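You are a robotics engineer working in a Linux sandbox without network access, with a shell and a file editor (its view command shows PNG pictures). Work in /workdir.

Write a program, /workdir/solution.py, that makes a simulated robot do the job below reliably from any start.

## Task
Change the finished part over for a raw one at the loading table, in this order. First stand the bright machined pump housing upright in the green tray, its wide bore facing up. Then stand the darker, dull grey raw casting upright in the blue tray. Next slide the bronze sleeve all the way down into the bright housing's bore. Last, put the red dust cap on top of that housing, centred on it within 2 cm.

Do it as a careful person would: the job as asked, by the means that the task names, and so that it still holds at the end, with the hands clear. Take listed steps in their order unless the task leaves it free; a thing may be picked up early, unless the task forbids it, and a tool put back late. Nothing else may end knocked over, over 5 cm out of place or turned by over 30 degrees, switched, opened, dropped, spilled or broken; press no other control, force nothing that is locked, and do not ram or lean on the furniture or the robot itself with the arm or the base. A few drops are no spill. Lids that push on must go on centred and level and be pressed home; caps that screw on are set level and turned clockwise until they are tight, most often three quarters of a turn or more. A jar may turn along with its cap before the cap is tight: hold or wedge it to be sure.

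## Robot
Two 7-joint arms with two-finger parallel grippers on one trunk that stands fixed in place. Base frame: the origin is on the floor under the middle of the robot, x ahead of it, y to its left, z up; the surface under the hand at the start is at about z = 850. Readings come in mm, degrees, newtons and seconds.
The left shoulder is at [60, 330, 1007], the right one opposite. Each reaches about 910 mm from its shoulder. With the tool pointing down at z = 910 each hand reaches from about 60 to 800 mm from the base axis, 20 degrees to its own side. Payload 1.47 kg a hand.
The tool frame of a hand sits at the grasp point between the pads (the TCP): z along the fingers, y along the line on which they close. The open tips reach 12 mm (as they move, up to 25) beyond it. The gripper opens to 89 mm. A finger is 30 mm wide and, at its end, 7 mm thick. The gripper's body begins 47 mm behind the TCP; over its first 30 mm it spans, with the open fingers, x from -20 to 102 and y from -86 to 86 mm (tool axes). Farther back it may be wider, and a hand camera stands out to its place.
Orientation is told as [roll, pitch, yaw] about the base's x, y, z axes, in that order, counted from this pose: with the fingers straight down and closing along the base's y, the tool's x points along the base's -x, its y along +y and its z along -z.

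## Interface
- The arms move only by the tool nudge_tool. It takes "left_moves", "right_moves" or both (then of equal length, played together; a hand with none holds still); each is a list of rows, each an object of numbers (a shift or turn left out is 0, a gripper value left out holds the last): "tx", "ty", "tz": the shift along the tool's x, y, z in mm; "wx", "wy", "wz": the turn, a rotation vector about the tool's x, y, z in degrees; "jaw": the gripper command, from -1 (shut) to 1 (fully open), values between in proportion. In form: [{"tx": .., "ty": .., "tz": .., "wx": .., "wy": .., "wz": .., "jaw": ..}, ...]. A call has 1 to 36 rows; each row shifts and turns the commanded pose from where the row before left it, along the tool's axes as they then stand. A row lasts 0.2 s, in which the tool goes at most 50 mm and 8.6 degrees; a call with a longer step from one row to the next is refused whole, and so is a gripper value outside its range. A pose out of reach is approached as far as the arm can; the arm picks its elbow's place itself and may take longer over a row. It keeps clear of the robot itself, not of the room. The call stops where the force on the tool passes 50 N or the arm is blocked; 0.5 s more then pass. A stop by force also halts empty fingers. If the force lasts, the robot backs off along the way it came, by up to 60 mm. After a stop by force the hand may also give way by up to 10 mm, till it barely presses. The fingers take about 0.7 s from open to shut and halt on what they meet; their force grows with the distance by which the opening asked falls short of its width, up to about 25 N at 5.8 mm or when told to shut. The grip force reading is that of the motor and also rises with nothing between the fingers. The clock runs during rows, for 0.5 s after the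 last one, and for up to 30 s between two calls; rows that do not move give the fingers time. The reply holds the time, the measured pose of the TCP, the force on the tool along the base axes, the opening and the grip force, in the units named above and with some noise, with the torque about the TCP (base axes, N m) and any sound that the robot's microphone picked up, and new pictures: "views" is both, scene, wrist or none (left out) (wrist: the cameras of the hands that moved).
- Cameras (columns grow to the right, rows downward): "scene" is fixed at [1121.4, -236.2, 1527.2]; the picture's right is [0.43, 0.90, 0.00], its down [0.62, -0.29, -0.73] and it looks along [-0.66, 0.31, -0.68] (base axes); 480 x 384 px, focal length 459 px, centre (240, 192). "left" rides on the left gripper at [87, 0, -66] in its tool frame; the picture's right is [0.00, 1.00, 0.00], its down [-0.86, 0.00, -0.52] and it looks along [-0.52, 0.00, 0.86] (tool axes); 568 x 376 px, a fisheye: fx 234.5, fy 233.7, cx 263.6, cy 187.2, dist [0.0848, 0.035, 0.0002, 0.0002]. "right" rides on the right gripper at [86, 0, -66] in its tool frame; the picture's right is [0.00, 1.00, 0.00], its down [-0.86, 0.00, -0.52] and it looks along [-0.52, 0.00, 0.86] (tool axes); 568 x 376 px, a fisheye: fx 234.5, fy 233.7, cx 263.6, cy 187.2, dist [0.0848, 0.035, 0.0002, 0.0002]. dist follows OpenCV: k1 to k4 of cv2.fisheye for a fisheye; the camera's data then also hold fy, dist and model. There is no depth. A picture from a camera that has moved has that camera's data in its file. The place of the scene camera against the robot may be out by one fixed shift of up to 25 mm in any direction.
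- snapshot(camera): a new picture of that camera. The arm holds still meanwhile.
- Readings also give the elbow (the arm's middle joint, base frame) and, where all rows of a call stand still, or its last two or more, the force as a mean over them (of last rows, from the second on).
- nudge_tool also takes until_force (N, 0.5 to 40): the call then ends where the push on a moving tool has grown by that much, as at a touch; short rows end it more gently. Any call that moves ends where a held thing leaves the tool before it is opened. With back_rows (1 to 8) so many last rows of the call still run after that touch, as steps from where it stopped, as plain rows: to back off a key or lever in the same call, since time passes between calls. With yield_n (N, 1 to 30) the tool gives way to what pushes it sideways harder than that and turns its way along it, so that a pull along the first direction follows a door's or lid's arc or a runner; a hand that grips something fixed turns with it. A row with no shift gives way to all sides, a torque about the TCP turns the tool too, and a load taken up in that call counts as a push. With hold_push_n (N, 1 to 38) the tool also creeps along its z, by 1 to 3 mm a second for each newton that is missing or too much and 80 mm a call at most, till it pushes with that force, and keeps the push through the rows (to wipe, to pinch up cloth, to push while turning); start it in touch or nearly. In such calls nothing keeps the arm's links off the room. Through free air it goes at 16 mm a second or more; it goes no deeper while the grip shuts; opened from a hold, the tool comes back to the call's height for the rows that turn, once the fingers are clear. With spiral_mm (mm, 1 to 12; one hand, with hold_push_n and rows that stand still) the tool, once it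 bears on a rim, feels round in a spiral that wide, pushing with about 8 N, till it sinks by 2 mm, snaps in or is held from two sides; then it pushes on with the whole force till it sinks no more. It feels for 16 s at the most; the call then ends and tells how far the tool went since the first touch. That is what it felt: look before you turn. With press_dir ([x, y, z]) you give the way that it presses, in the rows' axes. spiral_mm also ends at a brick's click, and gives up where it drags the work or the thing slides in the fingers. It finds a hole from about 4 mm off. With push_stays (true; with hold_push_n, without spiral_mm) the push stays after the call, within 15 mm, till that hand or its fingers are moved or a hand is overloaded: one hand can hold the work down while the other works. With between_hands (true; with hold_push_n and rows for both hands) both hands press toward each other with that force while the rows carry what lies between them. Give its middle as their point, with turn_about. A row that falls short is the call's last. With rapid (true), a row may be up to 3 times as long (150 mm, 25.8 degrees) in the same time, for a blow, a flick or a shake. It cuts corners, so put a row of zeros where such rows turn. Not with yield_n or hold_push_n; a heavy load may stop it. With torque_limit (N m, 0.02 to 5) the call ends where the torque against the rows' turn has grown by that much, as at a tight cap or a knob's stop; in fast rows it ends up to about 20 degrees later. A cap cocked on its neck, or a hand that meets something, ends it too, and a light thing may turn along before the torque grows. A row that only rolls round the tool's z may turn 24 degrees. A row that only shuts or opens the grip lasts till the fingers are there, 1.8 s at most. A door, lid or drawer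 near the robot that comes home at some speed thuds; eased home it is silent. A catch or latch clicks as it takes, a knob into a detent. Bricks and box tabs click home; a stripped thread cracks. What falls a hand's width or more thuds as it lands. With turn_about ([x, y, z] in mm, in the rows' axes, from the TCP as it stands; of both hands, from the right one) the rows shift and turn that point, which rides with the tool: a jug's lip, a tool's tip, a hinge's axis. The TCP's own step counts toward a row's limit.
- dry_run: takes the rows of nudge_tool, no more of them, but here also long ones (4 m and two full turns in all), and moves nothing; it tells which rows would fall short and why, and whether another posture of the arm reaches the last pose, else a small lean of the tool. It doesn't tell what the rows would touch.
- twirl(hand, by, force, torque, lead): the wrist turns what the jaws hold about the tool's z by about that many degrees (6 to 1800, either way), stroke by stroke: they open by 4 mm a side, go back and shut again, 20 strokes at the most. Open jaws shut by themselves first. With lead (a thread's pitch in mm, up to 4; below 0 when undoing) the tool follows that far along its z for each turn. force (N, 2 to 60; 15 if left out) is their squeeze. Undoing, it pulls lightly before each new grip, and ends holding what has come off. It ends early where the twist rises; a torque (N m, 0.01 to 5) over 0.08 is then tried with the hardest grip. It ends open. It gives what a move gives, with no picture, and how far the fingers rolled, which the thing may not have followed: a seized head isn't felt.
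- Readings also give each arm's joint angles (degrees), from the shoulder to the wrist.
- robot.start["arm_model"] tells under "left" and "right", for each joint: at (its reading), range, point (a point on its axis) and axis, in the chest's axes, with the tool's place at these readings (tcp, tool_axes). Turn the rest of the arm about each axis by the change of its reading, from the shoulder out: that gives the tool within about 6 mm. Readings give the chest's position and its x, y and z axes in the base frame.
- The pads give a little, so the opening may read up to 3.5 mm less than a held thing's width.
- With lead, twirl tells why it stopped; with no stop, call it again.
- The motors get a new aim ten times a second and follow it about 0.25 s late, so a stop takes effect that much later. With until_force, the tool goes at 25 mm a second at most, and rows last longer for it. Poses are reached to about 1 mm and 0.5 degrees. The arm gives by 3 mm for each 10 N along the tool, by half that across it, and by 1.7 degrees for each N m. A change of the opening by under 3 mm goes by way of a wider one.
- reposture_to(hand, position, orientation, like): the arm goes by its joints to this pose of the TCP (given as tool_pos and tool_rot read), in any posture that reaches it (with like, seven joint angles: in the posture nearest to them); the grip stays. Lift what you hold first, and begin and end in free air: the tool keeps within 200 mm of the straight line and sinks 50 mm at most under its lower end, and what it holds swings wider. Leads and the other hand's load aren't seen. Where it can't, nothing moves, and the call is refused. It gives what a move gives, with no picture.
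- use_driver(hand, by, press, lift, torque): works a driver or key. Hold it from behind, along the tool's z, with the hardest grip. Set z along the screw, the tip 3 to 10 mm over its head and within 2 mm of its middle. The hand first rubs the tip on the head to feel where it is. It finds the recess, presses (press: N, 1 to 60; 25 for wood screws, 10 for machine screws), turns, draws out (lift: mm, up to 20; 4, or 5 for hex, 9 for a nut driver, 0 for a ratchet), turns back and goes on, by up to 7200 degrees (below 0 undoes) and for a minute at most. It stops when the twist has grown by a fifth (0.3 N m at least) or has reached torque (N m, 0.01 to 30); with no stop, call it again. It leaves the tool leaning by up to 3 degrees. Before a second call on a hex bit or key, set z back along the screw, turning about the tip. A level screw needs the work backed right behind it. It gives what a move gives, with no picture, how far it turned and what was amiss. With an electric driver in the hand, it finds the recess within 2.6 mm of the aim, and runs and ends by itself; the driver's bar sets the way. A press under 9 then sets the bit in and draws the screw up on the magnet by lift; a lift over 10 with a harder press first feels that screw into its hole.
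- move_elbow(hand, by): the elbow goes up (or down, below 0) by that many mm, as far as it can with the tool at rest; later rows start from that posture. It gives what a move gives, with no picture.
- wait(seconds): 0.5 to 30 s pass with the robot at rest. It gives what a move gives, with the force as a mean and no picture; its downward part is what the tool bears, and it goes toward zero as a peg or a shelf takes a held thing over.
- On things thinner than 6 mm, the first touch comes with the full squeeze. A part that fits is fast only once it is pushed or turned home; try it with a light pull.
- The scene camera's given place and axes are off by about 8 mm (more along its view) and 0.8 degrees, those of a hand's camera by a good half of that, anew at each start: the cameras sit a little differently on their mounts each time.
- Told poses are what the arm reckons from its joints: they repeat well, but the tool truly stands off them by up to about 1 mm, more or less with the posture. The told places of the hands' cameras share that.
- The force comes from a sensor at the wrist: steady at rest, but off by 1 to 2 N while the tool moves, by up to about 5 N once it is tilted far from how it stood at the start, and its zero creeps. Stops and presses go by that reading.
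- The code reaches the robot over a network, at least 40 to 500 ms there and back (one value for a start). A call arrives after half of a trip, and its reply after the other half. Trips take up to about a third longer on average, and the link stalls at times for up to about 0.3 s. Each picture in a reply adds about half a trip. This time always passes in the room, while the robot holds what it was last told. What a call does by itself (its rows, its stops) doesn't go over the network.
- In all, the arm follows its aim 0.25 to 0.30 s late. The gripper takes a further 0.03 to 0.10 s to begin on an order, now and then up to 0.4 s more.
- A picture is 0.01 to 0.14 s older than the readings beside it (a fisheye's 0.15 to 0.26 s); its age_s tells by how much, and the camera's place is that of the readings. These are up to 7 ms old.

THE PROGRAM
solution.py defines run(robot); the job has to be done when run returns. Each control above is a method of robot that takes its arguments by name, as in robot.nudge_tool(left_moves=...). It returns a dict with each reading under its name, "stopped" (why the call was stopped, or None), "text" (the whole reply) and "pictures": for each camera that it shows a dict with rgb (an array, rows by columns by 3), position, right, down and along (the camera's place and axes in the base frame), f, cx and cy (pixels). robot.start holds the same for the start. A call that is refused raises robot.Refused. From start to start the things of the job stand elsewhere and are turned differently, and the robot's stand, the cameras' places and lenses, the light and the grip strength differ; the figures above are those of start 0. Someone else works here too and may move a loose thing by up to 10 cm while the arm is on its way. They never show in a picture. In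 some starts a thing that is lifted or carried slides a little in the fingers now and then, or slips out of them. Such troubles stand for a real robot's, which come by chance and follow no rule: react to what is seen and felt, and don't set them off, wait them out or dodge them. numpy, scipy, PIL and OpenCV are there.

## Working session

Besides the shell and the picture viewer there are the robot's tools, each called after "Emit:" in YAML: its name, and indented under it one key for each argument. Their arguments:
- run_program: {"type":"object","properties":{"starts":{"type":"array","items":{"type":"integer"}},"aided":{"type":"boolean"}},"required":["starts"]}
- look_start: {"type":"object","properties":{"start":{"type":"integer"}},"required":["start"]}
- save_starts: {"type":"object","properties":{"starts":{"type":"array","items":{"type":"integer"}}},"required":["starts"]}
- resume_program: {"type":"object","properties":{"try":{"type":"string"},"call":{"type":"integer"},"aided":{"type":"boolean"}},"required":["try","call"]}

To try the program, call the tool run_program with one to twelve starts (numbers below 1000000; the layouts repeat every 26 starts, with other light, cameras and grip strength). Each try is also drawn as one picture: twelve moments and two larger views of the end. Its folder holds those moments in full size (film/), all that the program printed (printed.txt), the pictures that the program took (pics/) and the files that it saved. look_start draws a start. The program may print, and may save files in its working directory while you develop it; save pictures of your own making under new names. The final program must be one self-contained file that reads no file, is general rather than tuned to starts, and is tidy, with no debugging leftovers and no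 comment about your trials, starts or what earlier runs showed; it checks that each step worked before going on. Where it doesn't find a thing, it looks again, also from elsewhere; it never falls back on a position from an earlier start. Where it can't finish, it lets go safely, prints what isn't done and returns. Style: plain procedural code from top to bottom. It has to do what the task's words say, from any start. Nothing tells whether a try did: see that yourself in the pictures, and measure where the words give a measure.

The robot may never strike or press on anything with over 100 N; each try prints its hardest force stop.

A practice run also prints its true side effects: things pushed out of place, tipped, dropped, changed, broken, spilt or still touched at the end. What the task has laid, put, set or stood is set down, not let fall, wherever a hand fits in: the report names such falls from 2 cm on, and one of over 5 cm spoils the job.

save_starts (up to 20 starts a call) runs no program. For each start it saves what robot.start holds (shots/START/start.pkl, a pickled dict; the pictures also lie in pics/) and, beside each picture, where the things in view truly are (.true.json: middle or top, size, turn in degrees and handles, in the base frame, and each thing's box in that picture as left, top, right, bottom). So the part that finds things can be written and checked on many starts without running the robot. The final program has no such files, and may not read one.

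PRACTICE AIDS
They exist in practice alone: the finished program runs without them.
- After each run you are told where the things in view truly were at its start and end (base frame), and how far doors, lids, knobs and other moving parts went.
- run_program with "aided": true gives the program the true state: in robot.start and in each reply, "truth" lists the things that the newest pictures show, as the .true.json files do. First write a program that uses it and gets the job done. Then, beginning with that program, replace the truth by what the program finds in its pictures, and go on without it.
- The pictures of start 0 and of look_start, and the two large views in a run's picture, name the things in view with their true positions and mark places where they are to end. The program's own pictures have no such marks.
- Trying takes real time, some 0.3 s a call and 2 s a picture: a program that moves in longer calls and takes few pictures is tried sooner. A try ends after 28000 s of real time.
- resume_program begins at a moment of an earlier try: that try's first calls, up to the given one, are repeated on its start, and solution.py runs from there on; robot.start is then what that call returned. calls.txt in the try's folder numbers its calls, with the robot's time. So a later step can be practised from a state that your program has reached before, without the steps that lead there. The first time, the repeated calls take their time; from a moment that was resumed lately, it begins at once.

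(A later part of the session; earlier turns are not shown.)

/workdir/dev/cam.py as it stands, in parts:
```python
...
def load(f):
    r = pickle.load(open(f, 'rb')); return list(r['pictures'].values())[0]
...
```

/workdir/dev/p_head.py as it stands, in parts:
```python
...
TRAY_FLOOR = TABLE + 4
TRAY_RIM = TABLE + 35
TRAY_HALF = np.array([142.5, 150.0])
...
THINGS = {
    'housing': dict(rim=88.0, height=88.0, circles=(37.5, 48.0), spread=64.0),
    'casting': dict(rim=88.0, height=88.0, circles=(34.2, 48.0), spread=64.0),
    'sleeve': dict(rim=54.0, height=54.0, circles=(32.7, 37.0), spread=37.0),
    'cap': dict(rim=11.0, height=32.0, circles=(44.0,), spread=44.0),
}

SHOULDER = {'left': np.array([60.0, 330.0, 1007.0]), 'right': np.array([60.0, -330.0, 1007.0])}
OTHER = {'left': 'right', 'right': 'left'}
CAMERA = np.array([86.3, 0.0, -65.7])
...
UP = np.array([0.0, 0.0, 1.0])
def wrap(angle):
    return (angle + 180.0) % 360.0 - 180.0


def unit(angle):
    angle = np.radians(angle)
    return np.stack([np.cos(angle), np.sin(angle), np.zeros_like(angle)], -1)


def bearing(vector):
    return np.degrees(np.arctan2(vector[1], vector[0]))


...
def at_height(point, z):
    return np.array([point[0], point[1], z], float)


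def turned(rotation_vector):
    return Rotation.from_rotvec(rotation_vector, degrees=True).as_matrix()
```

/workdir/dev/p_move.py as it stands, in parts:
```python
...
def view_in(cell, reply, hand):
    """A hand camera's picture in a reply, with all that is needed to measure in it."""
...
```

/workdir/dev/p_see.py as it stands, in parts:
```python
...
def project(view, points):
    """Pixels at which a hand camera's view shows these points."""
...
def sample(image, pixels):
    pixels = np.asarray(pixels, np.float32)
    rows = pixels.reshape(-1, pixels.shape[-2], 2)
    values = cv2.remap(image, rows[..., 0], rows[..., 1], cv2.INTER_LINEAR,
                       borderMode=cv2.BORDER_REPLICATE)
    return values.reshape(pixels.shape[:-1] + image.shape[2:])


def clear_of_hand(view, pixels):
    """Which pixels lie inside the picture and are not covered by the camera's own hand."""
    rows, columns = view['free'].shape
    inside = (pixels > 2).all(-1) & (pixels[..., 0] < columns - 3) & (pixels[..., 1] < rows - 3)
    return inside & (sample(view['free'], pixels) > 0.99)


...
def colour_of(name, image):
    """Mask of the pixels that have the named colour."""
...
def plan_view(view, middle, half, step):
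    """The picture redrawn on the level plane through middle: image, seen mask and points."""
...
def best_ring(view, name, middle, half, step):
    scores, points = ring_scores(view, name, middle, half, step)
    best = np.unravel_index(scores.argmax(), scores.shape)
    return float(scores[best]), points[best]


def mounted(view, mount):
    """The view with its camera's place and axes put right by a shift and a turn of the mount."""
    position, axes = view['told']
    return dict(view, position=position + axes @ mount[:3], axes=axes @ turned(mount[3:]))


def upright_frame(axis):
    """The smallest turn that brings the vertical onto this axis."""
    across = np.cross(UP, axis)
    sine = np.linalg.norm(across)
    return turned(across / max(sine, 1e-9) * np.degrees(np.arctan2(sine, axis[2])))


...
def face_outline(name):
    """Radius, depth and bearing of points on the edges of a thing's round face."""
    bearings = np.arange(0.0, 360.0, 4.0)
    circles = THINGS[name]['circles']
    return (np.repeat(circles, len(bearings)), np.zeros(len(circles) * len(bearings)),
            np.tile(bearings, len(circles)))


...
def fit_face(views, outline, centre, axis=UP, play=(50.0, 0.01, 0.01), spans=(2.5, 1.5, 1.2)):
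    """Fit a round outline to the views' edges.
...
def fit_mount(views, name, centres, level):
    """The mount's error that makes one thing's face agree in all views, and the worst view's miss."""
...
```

Emit:
run_program:
  starts: [16,5,47,24,39,8]
  aided: true

```text
start 16: the program crashed; ended at 0 s after 0 calls; force stops 0; side effects: none; picture: runs/006_start16/film.png
truly, at the start (base frame, mm): machined pump housing middle [705.0, -136.0, 898.0], turned -90.0 degrees; green parts tray top [791.0, 160.0, 854.0], turned -90.0 degrees; raw casting middle [718.0, 229.0, 898.0], turned -90.0 degrees; blue parts tray top [748.0, -175.0, 854.0], turned -90.0 degrees; bronze sleeve middle [472.0, 45.0, 877.0], turned -50.0 degrees; No 1 housing's bore top [708.0, -135.0, 888.0], turned -96.0 degrees; dust cap middle [522.0, 274.0, 866.0], turned -121.0 degrees; tool holder middle [380.0, -855.0, 937.0], turned -90.0 degrees; tool holder middle [520.0, -855.0, 945.0], turned -90.0 degrees; tool holder rack middle [485.0, -855.0, 881.0], turned 0.0 degrees; tool holder middle [590.0, -855.0, 949.0], turned -90.0 degrees; sponge middle [430.0, 450.0, 866.0]
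truly, at the end (base frame, mm): machined pump housing middle [705.0, -136.0, 898.0], turned -90.0 degrees; green parts tray top [791.0, 160.0, 854.0], turned -90.0 degrees; raw casting middle [718.0, 229.0, 898.0], turned -90.0 degrees; blue parts tray top [748.0, -175.0, 854.0], turned -90.0 degrees; bronze sleeve middle [472.0, 45.0, 877.0], turned -50.0 degrees; No 1 housing's bore top [708.0, -135.0, 888.0], turned -96.0 degrees; dust cap middle [522.0, 274.0, 866.0], turned -121.0 degrees; tool holder middle [380.0, -855.0, 937.0], turned -90.0 degrees; tool holder middle [520.0, -855.0, 945.0], turned -90.0 degrees; tool holder rack middle [485.0, -855.0, 881.0], turned 0.0 degrees; tool holder middle [590.0, -855.0, 949.0], turned -90.0 degrees; sponge middle [430.0, 450.0, 866.0]
Traceback (most recent call last):
  File "solution.py", line 469, in run
    _run(_Spy(robot))
    ~~~~^^^^^^^^^^^^^
  File "solution.py", line 427, in run
    for hand, side, tray, part, thing in (('right', -1, trays[0], 'machined pump housing', 'bronze sleeve'), ('left', 1, trays[-1], 'raw casting', 'dust cap')):
                                                        ~~~~~^^^
IndexError: list index out of range

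start 5: the program ran to its end; ended at 112 s after 46 calls; force stops 0; side effects: none; picture: runs/006_start5/film.png
truly, at the start (base frame, mm): machined pump housing middle [544.0, 0.0, 898.0], turned -90.0 degrees; green parts tray top [630.0, 296.0, 854.0], turned -90.0 degrees; raw casting middle [557.0, 365.0, 898.0], turned -90.0 degrees; blue parts tray top [587.0, -39.0, 854.0], turned -90.0 degrees; bronze sleeve middle [391.0, 62.0, 877.0], turned -6.0 degrees; dust cap middle [383.0, 286.0, 866.0], turned -159.0 degrees; parts tray middle [587.0, -39.0, 867.0], turned -90.0 degrees; sponge middle [430.0, 450.0, 866.0]
truly, at the end (base frame, mm): machined pump housing middle [544.0, 0.0, 898.0], turned -90.0 degrees; green parts tray top [630.0, 296.0, 854.0], turned -90.0 degrees; raw casting middle [557.0, 365.0, 898.0], turned -90.0 degrees; blue parts tray top [587.0, -39.0, 854.0], turned -90.0 degrees; bronze sleeve middle [391.0, 62.0, 877.0], turned -6.0 degrees; No 1 housing's bore top [547.0, 1.0, 888.0], turned -96.0 degrees; dust cap middle [422.0, 234.0, 866.0], turned -158.0 degrees; parts tray middle [630.0, 296.0, 867.0], turned -90.0 degrees; sponge middle [430.0, 450.0, 866.0]; chip brush middle [450.0, 600.0, 859.0], turned -90.0 degrees; left table drawer middle [482.0, 240.0, 726.0], slid to 0.0 (shut 0.0, open 320.0); tool holder middle [380.0, -855.0, 937.0], turned -90.0 degrees; parts tray middle [587.0, -39.0, 867.0], turned -90.0 degrees; tool holder rack middle [485.0, -855.0, 881.0], turned 0.0 degrees; pin gauge middle [665.0, -568.0, 893.0], turned -90.0 degrees; pin gauge middle [665.0, -536.0, 893.0], turned -90.0 degrees
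truly, parts that move: left table drawer slides from 0 (shut) to 320 (open) mm: 0 at the start, 0 to 0 on the way, 0 at the end

start 47: the program ran to its end; ended at 106 s after 46 calls; force stops 0; side effects: none; picture: runs/006_start47/film.png
truly, at the start (base frame, mm): machined pump housing middle [460.0, -236.0, 898.0], turned -90.0 degrees; green parts tray top [546.0, 60.0, 854.0], turned -90.0 degrees; raw casting middle [473.0, 129.0, 898.0], turned -90.0 degrees; blue parts tray top [503.0, -275.0, 854.0], turned -90.0 degrees; bronze sleeve middle [321.0, -191.0, 877.0], turned -90.0 degrees; No 1 housing's bore top [463.0, -235.0, 888.0], turned -96.0 degrees; dust cap middle [326.0, 162.0, 866.0], turned 47.0 degrees; parts tray middle [503.0, -275.0, 867.0], turned -90.0 degrees; parts tray middle [546.0, 60.0, 867.0], turned -90.0 degrees; sponge middle [380.0, 350.0, 866.0]
truly, at the end (base frame, mm): machined pump housing middle [460.0, -236.0, 898.0], turned -90.0 degrees; green parts tray top [546.0, 60.0, 854.0], turned -90.0 degrees; raw casting middle [473.0, 129.0, 898.0], turned -90.0 degrees; blue parts tray top [503.0, -275.0, 854.0], turned -90.0 degrees; bronze sleeve middle [321.0, -191.0, 877.0], turned -90.0 degrees; No 1 housing's bore top [463.0, -235.0, 888.0], turned -96.0 degrees; dust cap middle [326.0, 162.0, 866.0], turned 47.0 degrees; parts tray middle [546.0, 60.0, 867.0], turned -90.0 degrees; sponge middle [380.0, 350.0, 866.0]; left table drawer middle [432.0, 140.0, 726.0], slid to 0.0 (shut 0.0, open 320.0); hex key middle [566.0, -550.0, 852.0], turned -78.0 degrees; pin gauge middle [581.0, -676.0, 893.0], turned -90.0 degrees; chip brush middle [400.0, 500.0, 859.0], turned -90.0 degrees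; right table drawer middle [432.0, -510.0, 726.0], slid to 0.0 (shut 0.0, open 320.0); pin gauge block middle [581.0, -740.0, 865.0], turned -90.0 degrees; parts tray middle [503.0, -275.0, 867.0], turned -90.0 degrees
truly, parts that move: right table drawer slides from 0 (shut) to 320 (open) mm: 0 at the start, 0 to 0 on the way, 0 at the end; left table drawer slides from 0 (shut) to 320 (open) mm: 0 at the start, 0 to 0 on the way, 0 at the end

start 24: the program ran to its end; ended at 129 s after 46 calls; force stops 0; side effects: none; picture: runs/006_start24/film.png
truly, at the start (base frame, mm): machined pump housing middle [494.0, -59.0, 898.0], turned -90.0 degrees; green parts tray top [580.0, 237.0, 854.0], turned -90.0 degrees; raw casting middle [507.0, 306.0, 898.0], turned -90.0 degrees; blue parts tray top [537.0, -98.0, 854.0], turned -90.0 degrees; bronze sleeve middle [316.0, -133.0, 877.0], turned 91.0 degrees; No 1 housing's bore top [497.0, -58.0, 888.0], turned -96.0 degrees; dust cap middle [327.0, 220.0, 866.0], turned 60.0 degrees; parts tray middle [537.0, -98.0, 867.0], turned -90.0 degrees; sponge middle [380.0, 400.0, 866.0]; parts tray middle [580.0, 237.0, 867.0], turned -90.0 degrees
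truly, at the end (base frame, mm): machined pump housing middle [494.0, -59.0, 898.0], turned -90.0 degrees; green parts tray top [580.0, 237.0, 854.0], turned -90.0 degrees; raw casting middle [507.0, 306.0, 898.0], turned -90.0 degrees; blue parts tray top [537.0, -98.0, 854.0], turned -90.0 degrees; bronze sleeve middle [316.0, -133.0, 877.0], turned 91.0 degrees; No 1 housing's bore top [497.0, -58.0, 888.0], turned -96.0 degrees; dust cap middle [366.0, 161.0, 866.0], turned 54.0 degrees; parts tray middle [580.0, 237.0, 867.0], turned -90.0 degrees; sponge middle [380.0, 400.0, 866.0]; chip brush middle [400.0, 550.0, 859.0], turned -90.0 degrees; pin gauge middle [615.0, -563.0, 893.0], turned -90.0 degrees; tool holder middle [330.0, -905.0, 937.0], turned -90.0 degrees; pin gauge middle [615.0, -595.0, 893.0], turned -90.0 degrees; pin gauge middle [615.0, -531.0, 893.0], turned -90.0 degrees; pin gauge middle [615.0, -627.0, 893.0], turned -90.0 degrees; pin gauge middle [615.0, -499.0, 893.0], turned -90.0 degrees
truly, parts that move: right table drawer slides from 0 (shut) to 320 (open) mm: 0 at the start, 0 to 0 on the way, 0 at the end; left table drawer slides from 0 (shut) to 320 (open) mm: 0 at the start, 0 to 0 on the way, 0 at the end

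start 39: the program ran to its end; ended at 106 s after 46 calls; force stops 0; side effects: none; picture: runs/006_start39/film.png
truly, at the start (base frame, mm): machined pump housing middle [594.0, -282.0, 898.0], turned -90.0 degrees; green parts tray top [680.0, 14.0, 854.0], turned -90.0 degrees; raw casting middle [607.0, 83.0, 898.0], turned -90.0 degrees; bronze sleeve middle [414.0, -192.0, 877.0], turned 17.0 degrees; No 1 housing's bore top [597.0, -281.0, 888.0], turned -96.0 degrees; dust cap middle [451.0, 80.0, 866.0], turned -23.0 degrees; sponge middle [480.0, 350.0, 866.0]; parts tray middle [680.0, 14.0, 867.0], turned -90.0 degrees; left table drawer middle [532.0, 140.0, 726.0], slid to 0.0 (shut 0.0, open 320.0)
truly, at the end (base frame, mm): machined pump housing middle [594.0, -282.0, 898.0], turned -90.0 degrees; green parts tray top [680.0, 14.0, 854.0], turned -90.0 degrees; raw casting middle [607.0, 83.0, 898.0], turned -90.0 degrees; blue parts tray top [637.0, -321.0, 854.0], turned -90.0 degrees; bronze sleeve middle [414.0, -192.0, 877.0], turned 17.0 degrees; No 1 housing's bore top [597.0, -281.0, 888.0], turned -96.0 degrees; dust cap middle [451.0, 80.0, 866.0], turned -23.0 degrees; parts tray middle [680.0, 14.0, 867.0], turned -90.0 degrees; left table drawer middle [532.0, 140.0, 726.0], slid to 0.0 (shut 0.0, open 320.0); sponge middle [480.0, 350.0, 866.0]; parts tray middle [637.0, -321.0, 867.0], turned -90.0 degrees
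truly, parts that move: left table drawer slides from 0 (shut) to 320 (open) mm: 0 at the start, 0 to 0 on the way, 0 at the end; right table drawer slides from 0 (shut) to 320 (open) mm: 0 at the start, 0 to 0 on the way, 0 at the end

start 8: the program ran to its end; ended at 110 s after 46 calls; force stops 0; side effects: none; picture: runs/006_start8/film.png
truly, at the start (base frame, mm): machined pump housing middle [544.0, -169.0, 898.0], turned -90.0 degrees; green parts tray top [630.0, 127.0, 854.0], turned -90.0 degrees; raw casting middle [557.0, 196.0, 898.0], turned -90.0 degrees; bronze sleeve middle [379.0, -190.0, 877.0], turned -51.0 degrees; No 1 housing's bore top [547.0, -168.0, 888.0], turned -96.0 degrees; dust cap middle [376.0, 156.0, 866.0], turned -81.0 degrees; parts tray middle [587.0, -208.0, 867.0], turned -90.0 degrees; parts tray middle [630.0, 127.0, 867.0], turned -90.0 degrees; sponge middle [430.0, 350.0, 866.0]; left table drawer middle [482.0, 140.0, 726.0], slid to 0.0 (shut 0.0, open 320.0); hex key middle [650.0, -483.0, 852.0], turned -78.0 degrees
truly, at the end (base frame, mm): machined pump housing middle [544.0, -169.0, 898.0], turned -90.0 degrees; green parts tray top [630.0, 127.0, 854.0], turned -90.0 degrees; raw casting middle [557.0, 196.0, 898.0], turned -90.0 degrees; blue parts tray top [587.0, -208.0, 854.0], turned -90.0 degrees; bronze sleeve middle [379.0, -190.0, 877.0], turned -51.0 degrees; No 1 housing's bore top [547.0, -168.0, 888.0], turned -96.0 degrees; dust cap middle [376.0, 156.0, 866.0], turned -81.0 degrees; parts tray middle [630.0, 127.0, 867.0], turned -90.0 degrees; sponge middle [430.0, 350.0, 866.0]; left table drawer middle [482.0, 140.0, 726.0], slid to 0.0 (shut 0.0, open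 320.0); chip brush middle [450.0, 500.0, 859.0], turned -90.0 degrees; parts tray middle [587.0, -208.0, 867.0], turned -90.0 degrees; pin gauge middle [665.0, -609.0, 893.0], turned -90.0 degrees; right table drawer middle [482.0, -510.0, 726.0], slid to 0.0 (shut 0.0, open 320.0); pin gauge middle [665.0, -641.0, 893.0], turned -90.0 degrees; hex key middle [650.0, -483.0, 852.0], turned -78.0 degrees
truly, parts that move: left table drawer slides from 0 (shut) to 320 (open) mm: 0 at the start, 0 to 0 on the way, 0 at the end; right table drawer slides from 0 (shut) to 320 (open) mm: 0 at the start, 0 to 0 on the way, 0 at the end
```

```bash
cd /workdir/dev; cat >> p_see.py <<'E'


def rough_tray(views, colour):
    """Middle of the tray-sized patch of a colour that shows best on the table, or None."""
    best, size = (0.0, None), int(2 * TRAY_HALF[0] / 4)
    for view in views:
        image, seen, points = plan_view(view, at_height(WORK_MIDDLE, TRAY_FLOOR + 12), WORK_HALF + 120, 4.0)
        cover = cv2.blur((colour_of(colour, image) & seen).astype(np.float32), (size, size),
                         borderType=cv2.BORDER_CONSTANT)
        if cover.max() > max(best[0], 0.35):
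            best = cover.max(), points[cover > cover.max() - 0.02].mean(0)
    return best[1]


def fit_tray(view, colour, middle):
    """The tray's rim as seen from above it: middle, axes and half sizes, or None."""
    image, seen, points = plan_view(view, at_height(middle, TRAY_RIM), 300, 1.5)
    mask = cv2.morphologyEx((colour_of(colour, image) & seen).astype(np.uint8), cv2.MORPH_OPEN, np.ones((3, 3)))
    contours = cv2.findContours(mask, cv2.RETR_EXTERNAL, cv2.CHAIN_APPROX_NONE)[0]
    if not contours:
        return None
    contour = max(contours, key=cv2.contourArea)
    if cv2.contourArea(contour) * 1.5 ** 2 < TRAY_HALF.prod():
        return None
    columns, rows = contour[:, 0].T
    bare = cv2.erode(seen.astype(np.uint8), np.ones((7, 7)))[rows, columns] > 0
    rim = points[rows, columns][bare, :2]

    def misses(x, half):
        local = (rim - x[:2]) @ turned([0, 0, x[2]])[:2, :2]
        return (np.abs(local) - half).max(1)

    box_middle, _, box_turn = cv2.minAreaRect(points[rows, columns][:, :2].astype(np.float32))
    best = (0.0, None)
    for turn in (box_turn, box_turn + 90):
        for shift in (0, *(12 * unit(turn + 90.0 * np.arange(4))[:, :2])):
            x = np.append(box_middle + np.zeros(2) + shift, turn)
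            for scale in (5.0, 1.5):
                x = least_squares(misses, x, args=(TRAY_HALF - 0.7,), loss='arctan', f_scale=scale, max_nfev=20).x
            on_rim = np.exp(-(misses(x, TRAY_HALF - 0.7) / 2.0) ** 2).sum() * 1.5 / (4 * TRAY_HALF.sum())
            if on_rim > best[0]:
                best = on_rim, x
    if best[0] < 0.35:
        return None
    return dict(middle=at_height(best[1], TRAY_FLOOR), axes=turned([0, 0, best[1][2]]), fit=best[0])


def edge_strength(view, points, onward):
    """How strongly an edge runs along an outline at each of its points, from 0 to 1."""
    pixels = project(view, points)
    tangent = project(view, onward) - pixels
    tangent /= np.linalg.norm(tangent, axis=-1, keepdims=True) + 1e-9
    across, along = (np.square(sample(view['smooth'], pixels + step) - sample(view['smooth'], pixels - step)).sum(-1)
                     for step in (0.7 * tangent[..., ::-1] * [1, -1], 0.7 * tangent))
    return (across - along) / (across + along + 12.0 ** 2) * clear_of_hand(view, pixels)


def part_turn(views, centre, axis):
    """How a housing or casting is turned about its axis, told by the five lugs on its flange."""
    frame = upright_frame(axis)
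    turns = np.arange(0.0, 360.0, 1.0)
    lugs = (turns[:, None] + LUGS)[..., None]
    arc = np.linspace(-45, 45, 7)
    level = np.linspace(-4, 4, 5)

    def lug_edge(ahead):
        return centre + (45.3 * unit(lugs) + 6.0 * unit(lugs + arc + ahead)).reshape(len(turns), -1, 3) @ frame.T

    def plain_edge(ahead):
        return centre + (48.0 * unit(lugs + level + ahead)).reshape(len(turns), -1, 3) @ frame.T

    scores = sum(edge_strength(view, lug_edge(0), lug_edge(1)).mean(1)
                 - edge_strength(view, plain_edge(0), plain_edge(1)).mean(1) for view in views)
    return float(turns[scores.argmax()]), scores


def fin_turn(views, centre):
    """The bearing along which the fin of the dust cap runs."""
    turns = np.arange(0.0, 180.0, 2.0)
    along, across = unit(turns)[:, None], unit(turns + 90)[:, None]
    top = THINGS['cap']['height'] - THINGS['cap']['rim']
    stations = np.linspace(-16, 16, 9)[None, :, None]
    scores = np.zeros(len(turns))
    for view in views:
        for side in (-3.0, -1.5, 1.5, 3.0):
            for height in (0.0, top - 1.5):
                points = centre + stations * along + side * across + height * UP
                scores += edge_strength(view, points, points + along).mean(1)
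    return float(turns[scores.argmax()]), scores
E
python3 - <<'E'
s=open('p_head.py').read()
s=s.replace("\nSHOULDER =","LUGS = np.array([35.0, 120.0, 208.0, 240.0, 305.0])\nWORK_MIDDLE = np.array([560.0, 0.0])\nWORK_HALF = 520.0\n\nSHOULDER =")
open('p_head.py','w').write(s)
E
cat > tv.py <<'E'
import pickle, json, sys, time, glob
for f in ('p_head','p_see','p_move'): exec(open('/workdir/dev/%s.py'%f).read())
np.set_printoptions(suppress=True, precision=2, linewidth=200)
FULL = {'housing': 'machined pump housing', 'casting': 'raw casting', 'sleeve': 'bronze sleeve', 'cap': 'dust cap'}
def loadv(f, mount={}):
    r = pickle.load(open(f, 'rb')); h = [k for k in r['pictures'] if k != 'scene'][0]
    v = view_in(dict(mount=mount), r, h); v['truth'] = {t['name']: t for t in r.get('truth', [])}; v['reply'] = r
    return v
def true_face(v, n):
    t = v['truth'].get(FULL[n])
    if t is None: return None
    c = at_height(t['centre'], t['foot_top_z'][0] + THINGS[n]['rim'])
    return c + (3.2 * unit(t['yaw'] + 90 + 15.) if n in ('housing', 'casting') else 0)
E
cat > t5.py <<'E'
from tv import *
for d in sorted(glob.glob('../runs/006_*')):
    F = sorted(glob.glob(d + '/v*.pkl'))
    if not F: continue
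    for k, (thing, part, col) in enumerate((('sleeve', 'housing', 'blue'), ('cap', 'casting', 'green'))):
        V = [loadv(f) for f in F[11 * k:11 * k + 11]]
        C = []; Q = []
        for v in V[1:6]:
            c0 = true_face(v, thing)
            s, c = max((best_ring(v, thing, c0 + dz * UP, 30, 1.0) for dz in range(-24, 25, 6)), key=lambda b: b[0])
            c, a, q = fit_face([v], face_outline(thing), c, play=(50, 8, 1.0)); C.append(c); Q.append(q)
        m, w = fit_mount(V[1:6], thing, C, c0[2])
        print(d[-7:], thing, 'mount', m, 'worst %.2f' % w, np.array(Q))
        if w > 1: continue
        V = [mounted(v, m) for v in V]
        o = []
        for v in V[6:8]:
            c, a, q = fit_face([v], face_outline(thing), true_face(v, thing), play=(50, 5, 3)); o.append('%s %s %.2f' % (c - true_face(v, thing), np.degrees(a[:2]), q))
            if thing == 'cap': o.append('fin %.0f' % (wrap(2 * (fin_turn([v], c)[0] - v['truth']['dust cap']['yaw'])) / 2))
        print('    ', *o)
        r = rough_tray(V[:1], col); t = fit_tray(V[8], col, r); tt = [x for v in V for x in v['reply']['truth'] if x['name'] == col + ' parts tray'][0]['top']
        print('     tray', r - tt, t['middle'] - tt, '%.1f %.2f' % (wrap(2 * bearing(t['axes'][:, 0])) / 2, t['fit']))
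        for v in (V[0], *V[8:]):
            c0 = true_face(v, part); sc = [best_ring(v, n, c0, 30, 1.0)[0] for n in ('housing', 'casting')]
            c, a, q = fit_face([v], face_outline(part), c0); y, s = part_turn([v], c, a)
            print('    ', part, np.array(sc), (c - c0)[:2], '%.2f turn %.0f %.2f/%.2f' % (q, wrap(y), s.max(), s[abs(wrap(np.arange(360) - y)) > 12].max()))
E
python3 t5.py
```

```text
start24 sleeve mount [-5.4  -1.16 -2.84 -0.21  0.05  0.37] worst 0.30 [0.88 0.85 0.89 0.88 0.88]
     [-0.27 -0.51 -1.1 ] [0.44 1.77] 0.79 [ 0.05 -0.1   0.33] [ 1.18 -1.39] 0.87
     tray [ 1.  0. 12.] [0.97 0.48 0.  ] 0.0 0.74
     housing [0.69 0.61] [0.1 0.1] 0.73 turn 0 0.46/-0.07
     housing [0.77 0.59] [0.12 0.13] 0.74 turn 0 0.38/-0.20
     housing [0.81 0.58] [-0.07 -0.29] 0.87 turn 0 0.51/-0.19
     housing [0.78 0.43] [ 0.09 -0.26] 0.88 turn 0 0.54/-0.14
start24 cap mount [ 4.02  3.13  9.51 -0.34  0.37  0.02] worst 0.34 [0.92 0.82 1.   0.79 0.84]
     [0.97 0.41 0.57] [-0.01  0.31] 1.00 fin 0 [ 1.01 -0.01  0.72] [-0.61  0.48] 1.00 fin 0
     tray [ 6.56 -4.2  12.  ] [-7.94 -5.44  0.  ] 90.0 0.42
     casting [0.43 0.52] [ 1.91 -0.19] 0.71 turn -1 0.10/-0.09
     casting [0.4  0.71] [ 2.09 -0.11] 0.73 turn 0 0.24/-0.25
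     casting [0.39 0.72] [1.63 0.46] 0.77 turn 0 0.58/0.04
     casting [0.35 0.58] [0.33 0.77] 0.27 turn -87 0.47/0.21
start39 sleeve mount [ 0.98 -2.64  9.34 -0.31 -0.37  0.12] worst 0.31 [0.88 0.88 0.83 0.71 0.73]
     [-0.59 -0.07  0.84] [-1.76 -0.25] 0.85 [-0.36 -0.06 -0.05] [ 0.1  -0.62] 0.76
     tray [ 5.13 -7.67 12.  ] [-1.68  0.45  0.  ] -0.1 0.37
     housing [0.84 0.65] [-0.77 -0.83] 0.88 turn 0 0.33/-0.14
     housing [0.14 0.14] [-2.   -1.99] 0.61 turn -174 0.24/0.23
     housing [0.78 0.59] [-0.67  0.01] 0.81 turn 0 0.58/-0.16
     housing [0.78 0.42] [-0.34  0.  ] 0.82 turn -1 0.58/-0.19
start39 cap mount [ 2.51  3.68  0.74  0.25 -0.19 -0.21] worst 0.22 [0.97 0.92 1.   0.98 0.87]
     [ 0.5  -0.38  0.18] [0.96 0.31] 1.00 fin 1 [-0.23  0.22 -0.18] [ 0.23 -0.02] 1.00 fin -1
     tray [-2.45  2.26 12.  ] [-10.89  -4.32   0.  ] -90.0 0.43
     casting [0.38 0.73] [-0.29  0.75] 0.69 turn -1 0.04/-0.12
     casting [0.41 0.65] [ 0.66 -0.11] 0.73 turn 0 0.37/-0.14
     casting [0.37 0.58] [ 0.25 -0.39] 0.54 turn -34 0.18/0.17
     casting [0.31 0.51] [0.31 0.96] 0.56 turn -53 0.19/0.18
start47 sleeve mount [-0.63  3.81 -2.73 -0.49  0.22  0.22] worst 0.28 [0.85 0.87 0.89 0.88 0.86]
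     [-0.4   0.25 -1.02] [-0.52  0.73] 0.68 [-0.05  0.04 -0.28] [ 1.45 -0.55] 0.85
     tray [-3.15  6.26 12.  ] [-0.45  0.5   0.  ] 0.3 0.76
     housing [0.84 0.6 ] [-0.72  0.1 ] 0.83 turn 0 0.44/-0.01
     housing [0.78 0.63] [-0.33  0.32] 0.78 turn 1 0.42/-0.14
     housing [0.8 0.6] [-0.03  0.14] 0.84 turn 0 0.52/-0.15
     housing [0.76 0.47] [0.07 0.06] 0.82 turn -1 0.57/-0.11
start47 cap mount [-1.5   0.69  8.44 -0.09  0.58  0.02] worst 0.30 [0.99 0.99 0.97 0.96 0.84]
     [0.36 0.02 0.03] [0.21 0.15] 1.00 fin -1 [-0.07  0.26  0.44] [ 0.54 -0.33] 0.96 fin 3
     tray [  3.41 -18.35  12.  ] [-9.71 -4.63  0.  ] -89.9 0.37
     casting [0.47 0.76] [1.52 0.28] 0.82 turn 0 0.32/-0.12
     casting [0.41 0.67] [ 1.45 -0.2 ] 0.73 turn 0 0.36/-0.18
     casting [0.39 0.63] [-0.35  0.01] 0.33 turn -85 0.24/0.07
     casting [0.34 0.53] [-0.64  0.35] 0.26 turn -86 0.43/0.15
_start5 sleeve mount [-1.97 -2.3  -8.05 -0.01 -0.13  0.14] worst 0.43 [0.81 0.89 0.9  0.9  0.79]
     [0.89 0.16 1.  ] [-0.07 -2.12] 0.91 [ 0.51 -0.33 -0.34] [ 0.45 -1.03] 0.82
     tray [ 3.    3.53 12.  ] [0.02 0.49 0.  ] -0.1 0.76
     housing [0.7  0.62] [0.39 0.15] 0.73 turn 0 0.38/-0.09
     housing [0.74 0.56] [0.13 0.18] 0.76 turn -1 0.51/-0.18
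     housing [0.81 0.59] [ 0.29 -0.12] 0.87 turn 0 0.55/-0.13
     housing [0.75 0.38] [ 0.42 -0.25] 0.85 turn -1 0.57/-0.16
_start5 cap mount [ 1.21  2.04  6.49 -0.33  0.27 -0.03] worst 0.23 [1.   0.9  1.   0.97 0.87]
     [ 0.73 -0.28  0.29] [0.26 0.37] 1.00 fin 4 [ 0.22 -0.52  0.  ] [-0.29  0.5 ] 0.96 fin 4Traceback (most recent call last):
  File "/workdir/dev/t5.py", line 22, in <module>
    print('     tray', r - tt, t['middle'] - tt, '%.1f %.2f' % (wrap(2 * bearing(t['axes'][:, 0])) / 2, t['fit']))
                               ~^^^^^^^^^^
TypeError: 'NoneType' object is not subscriptable
```

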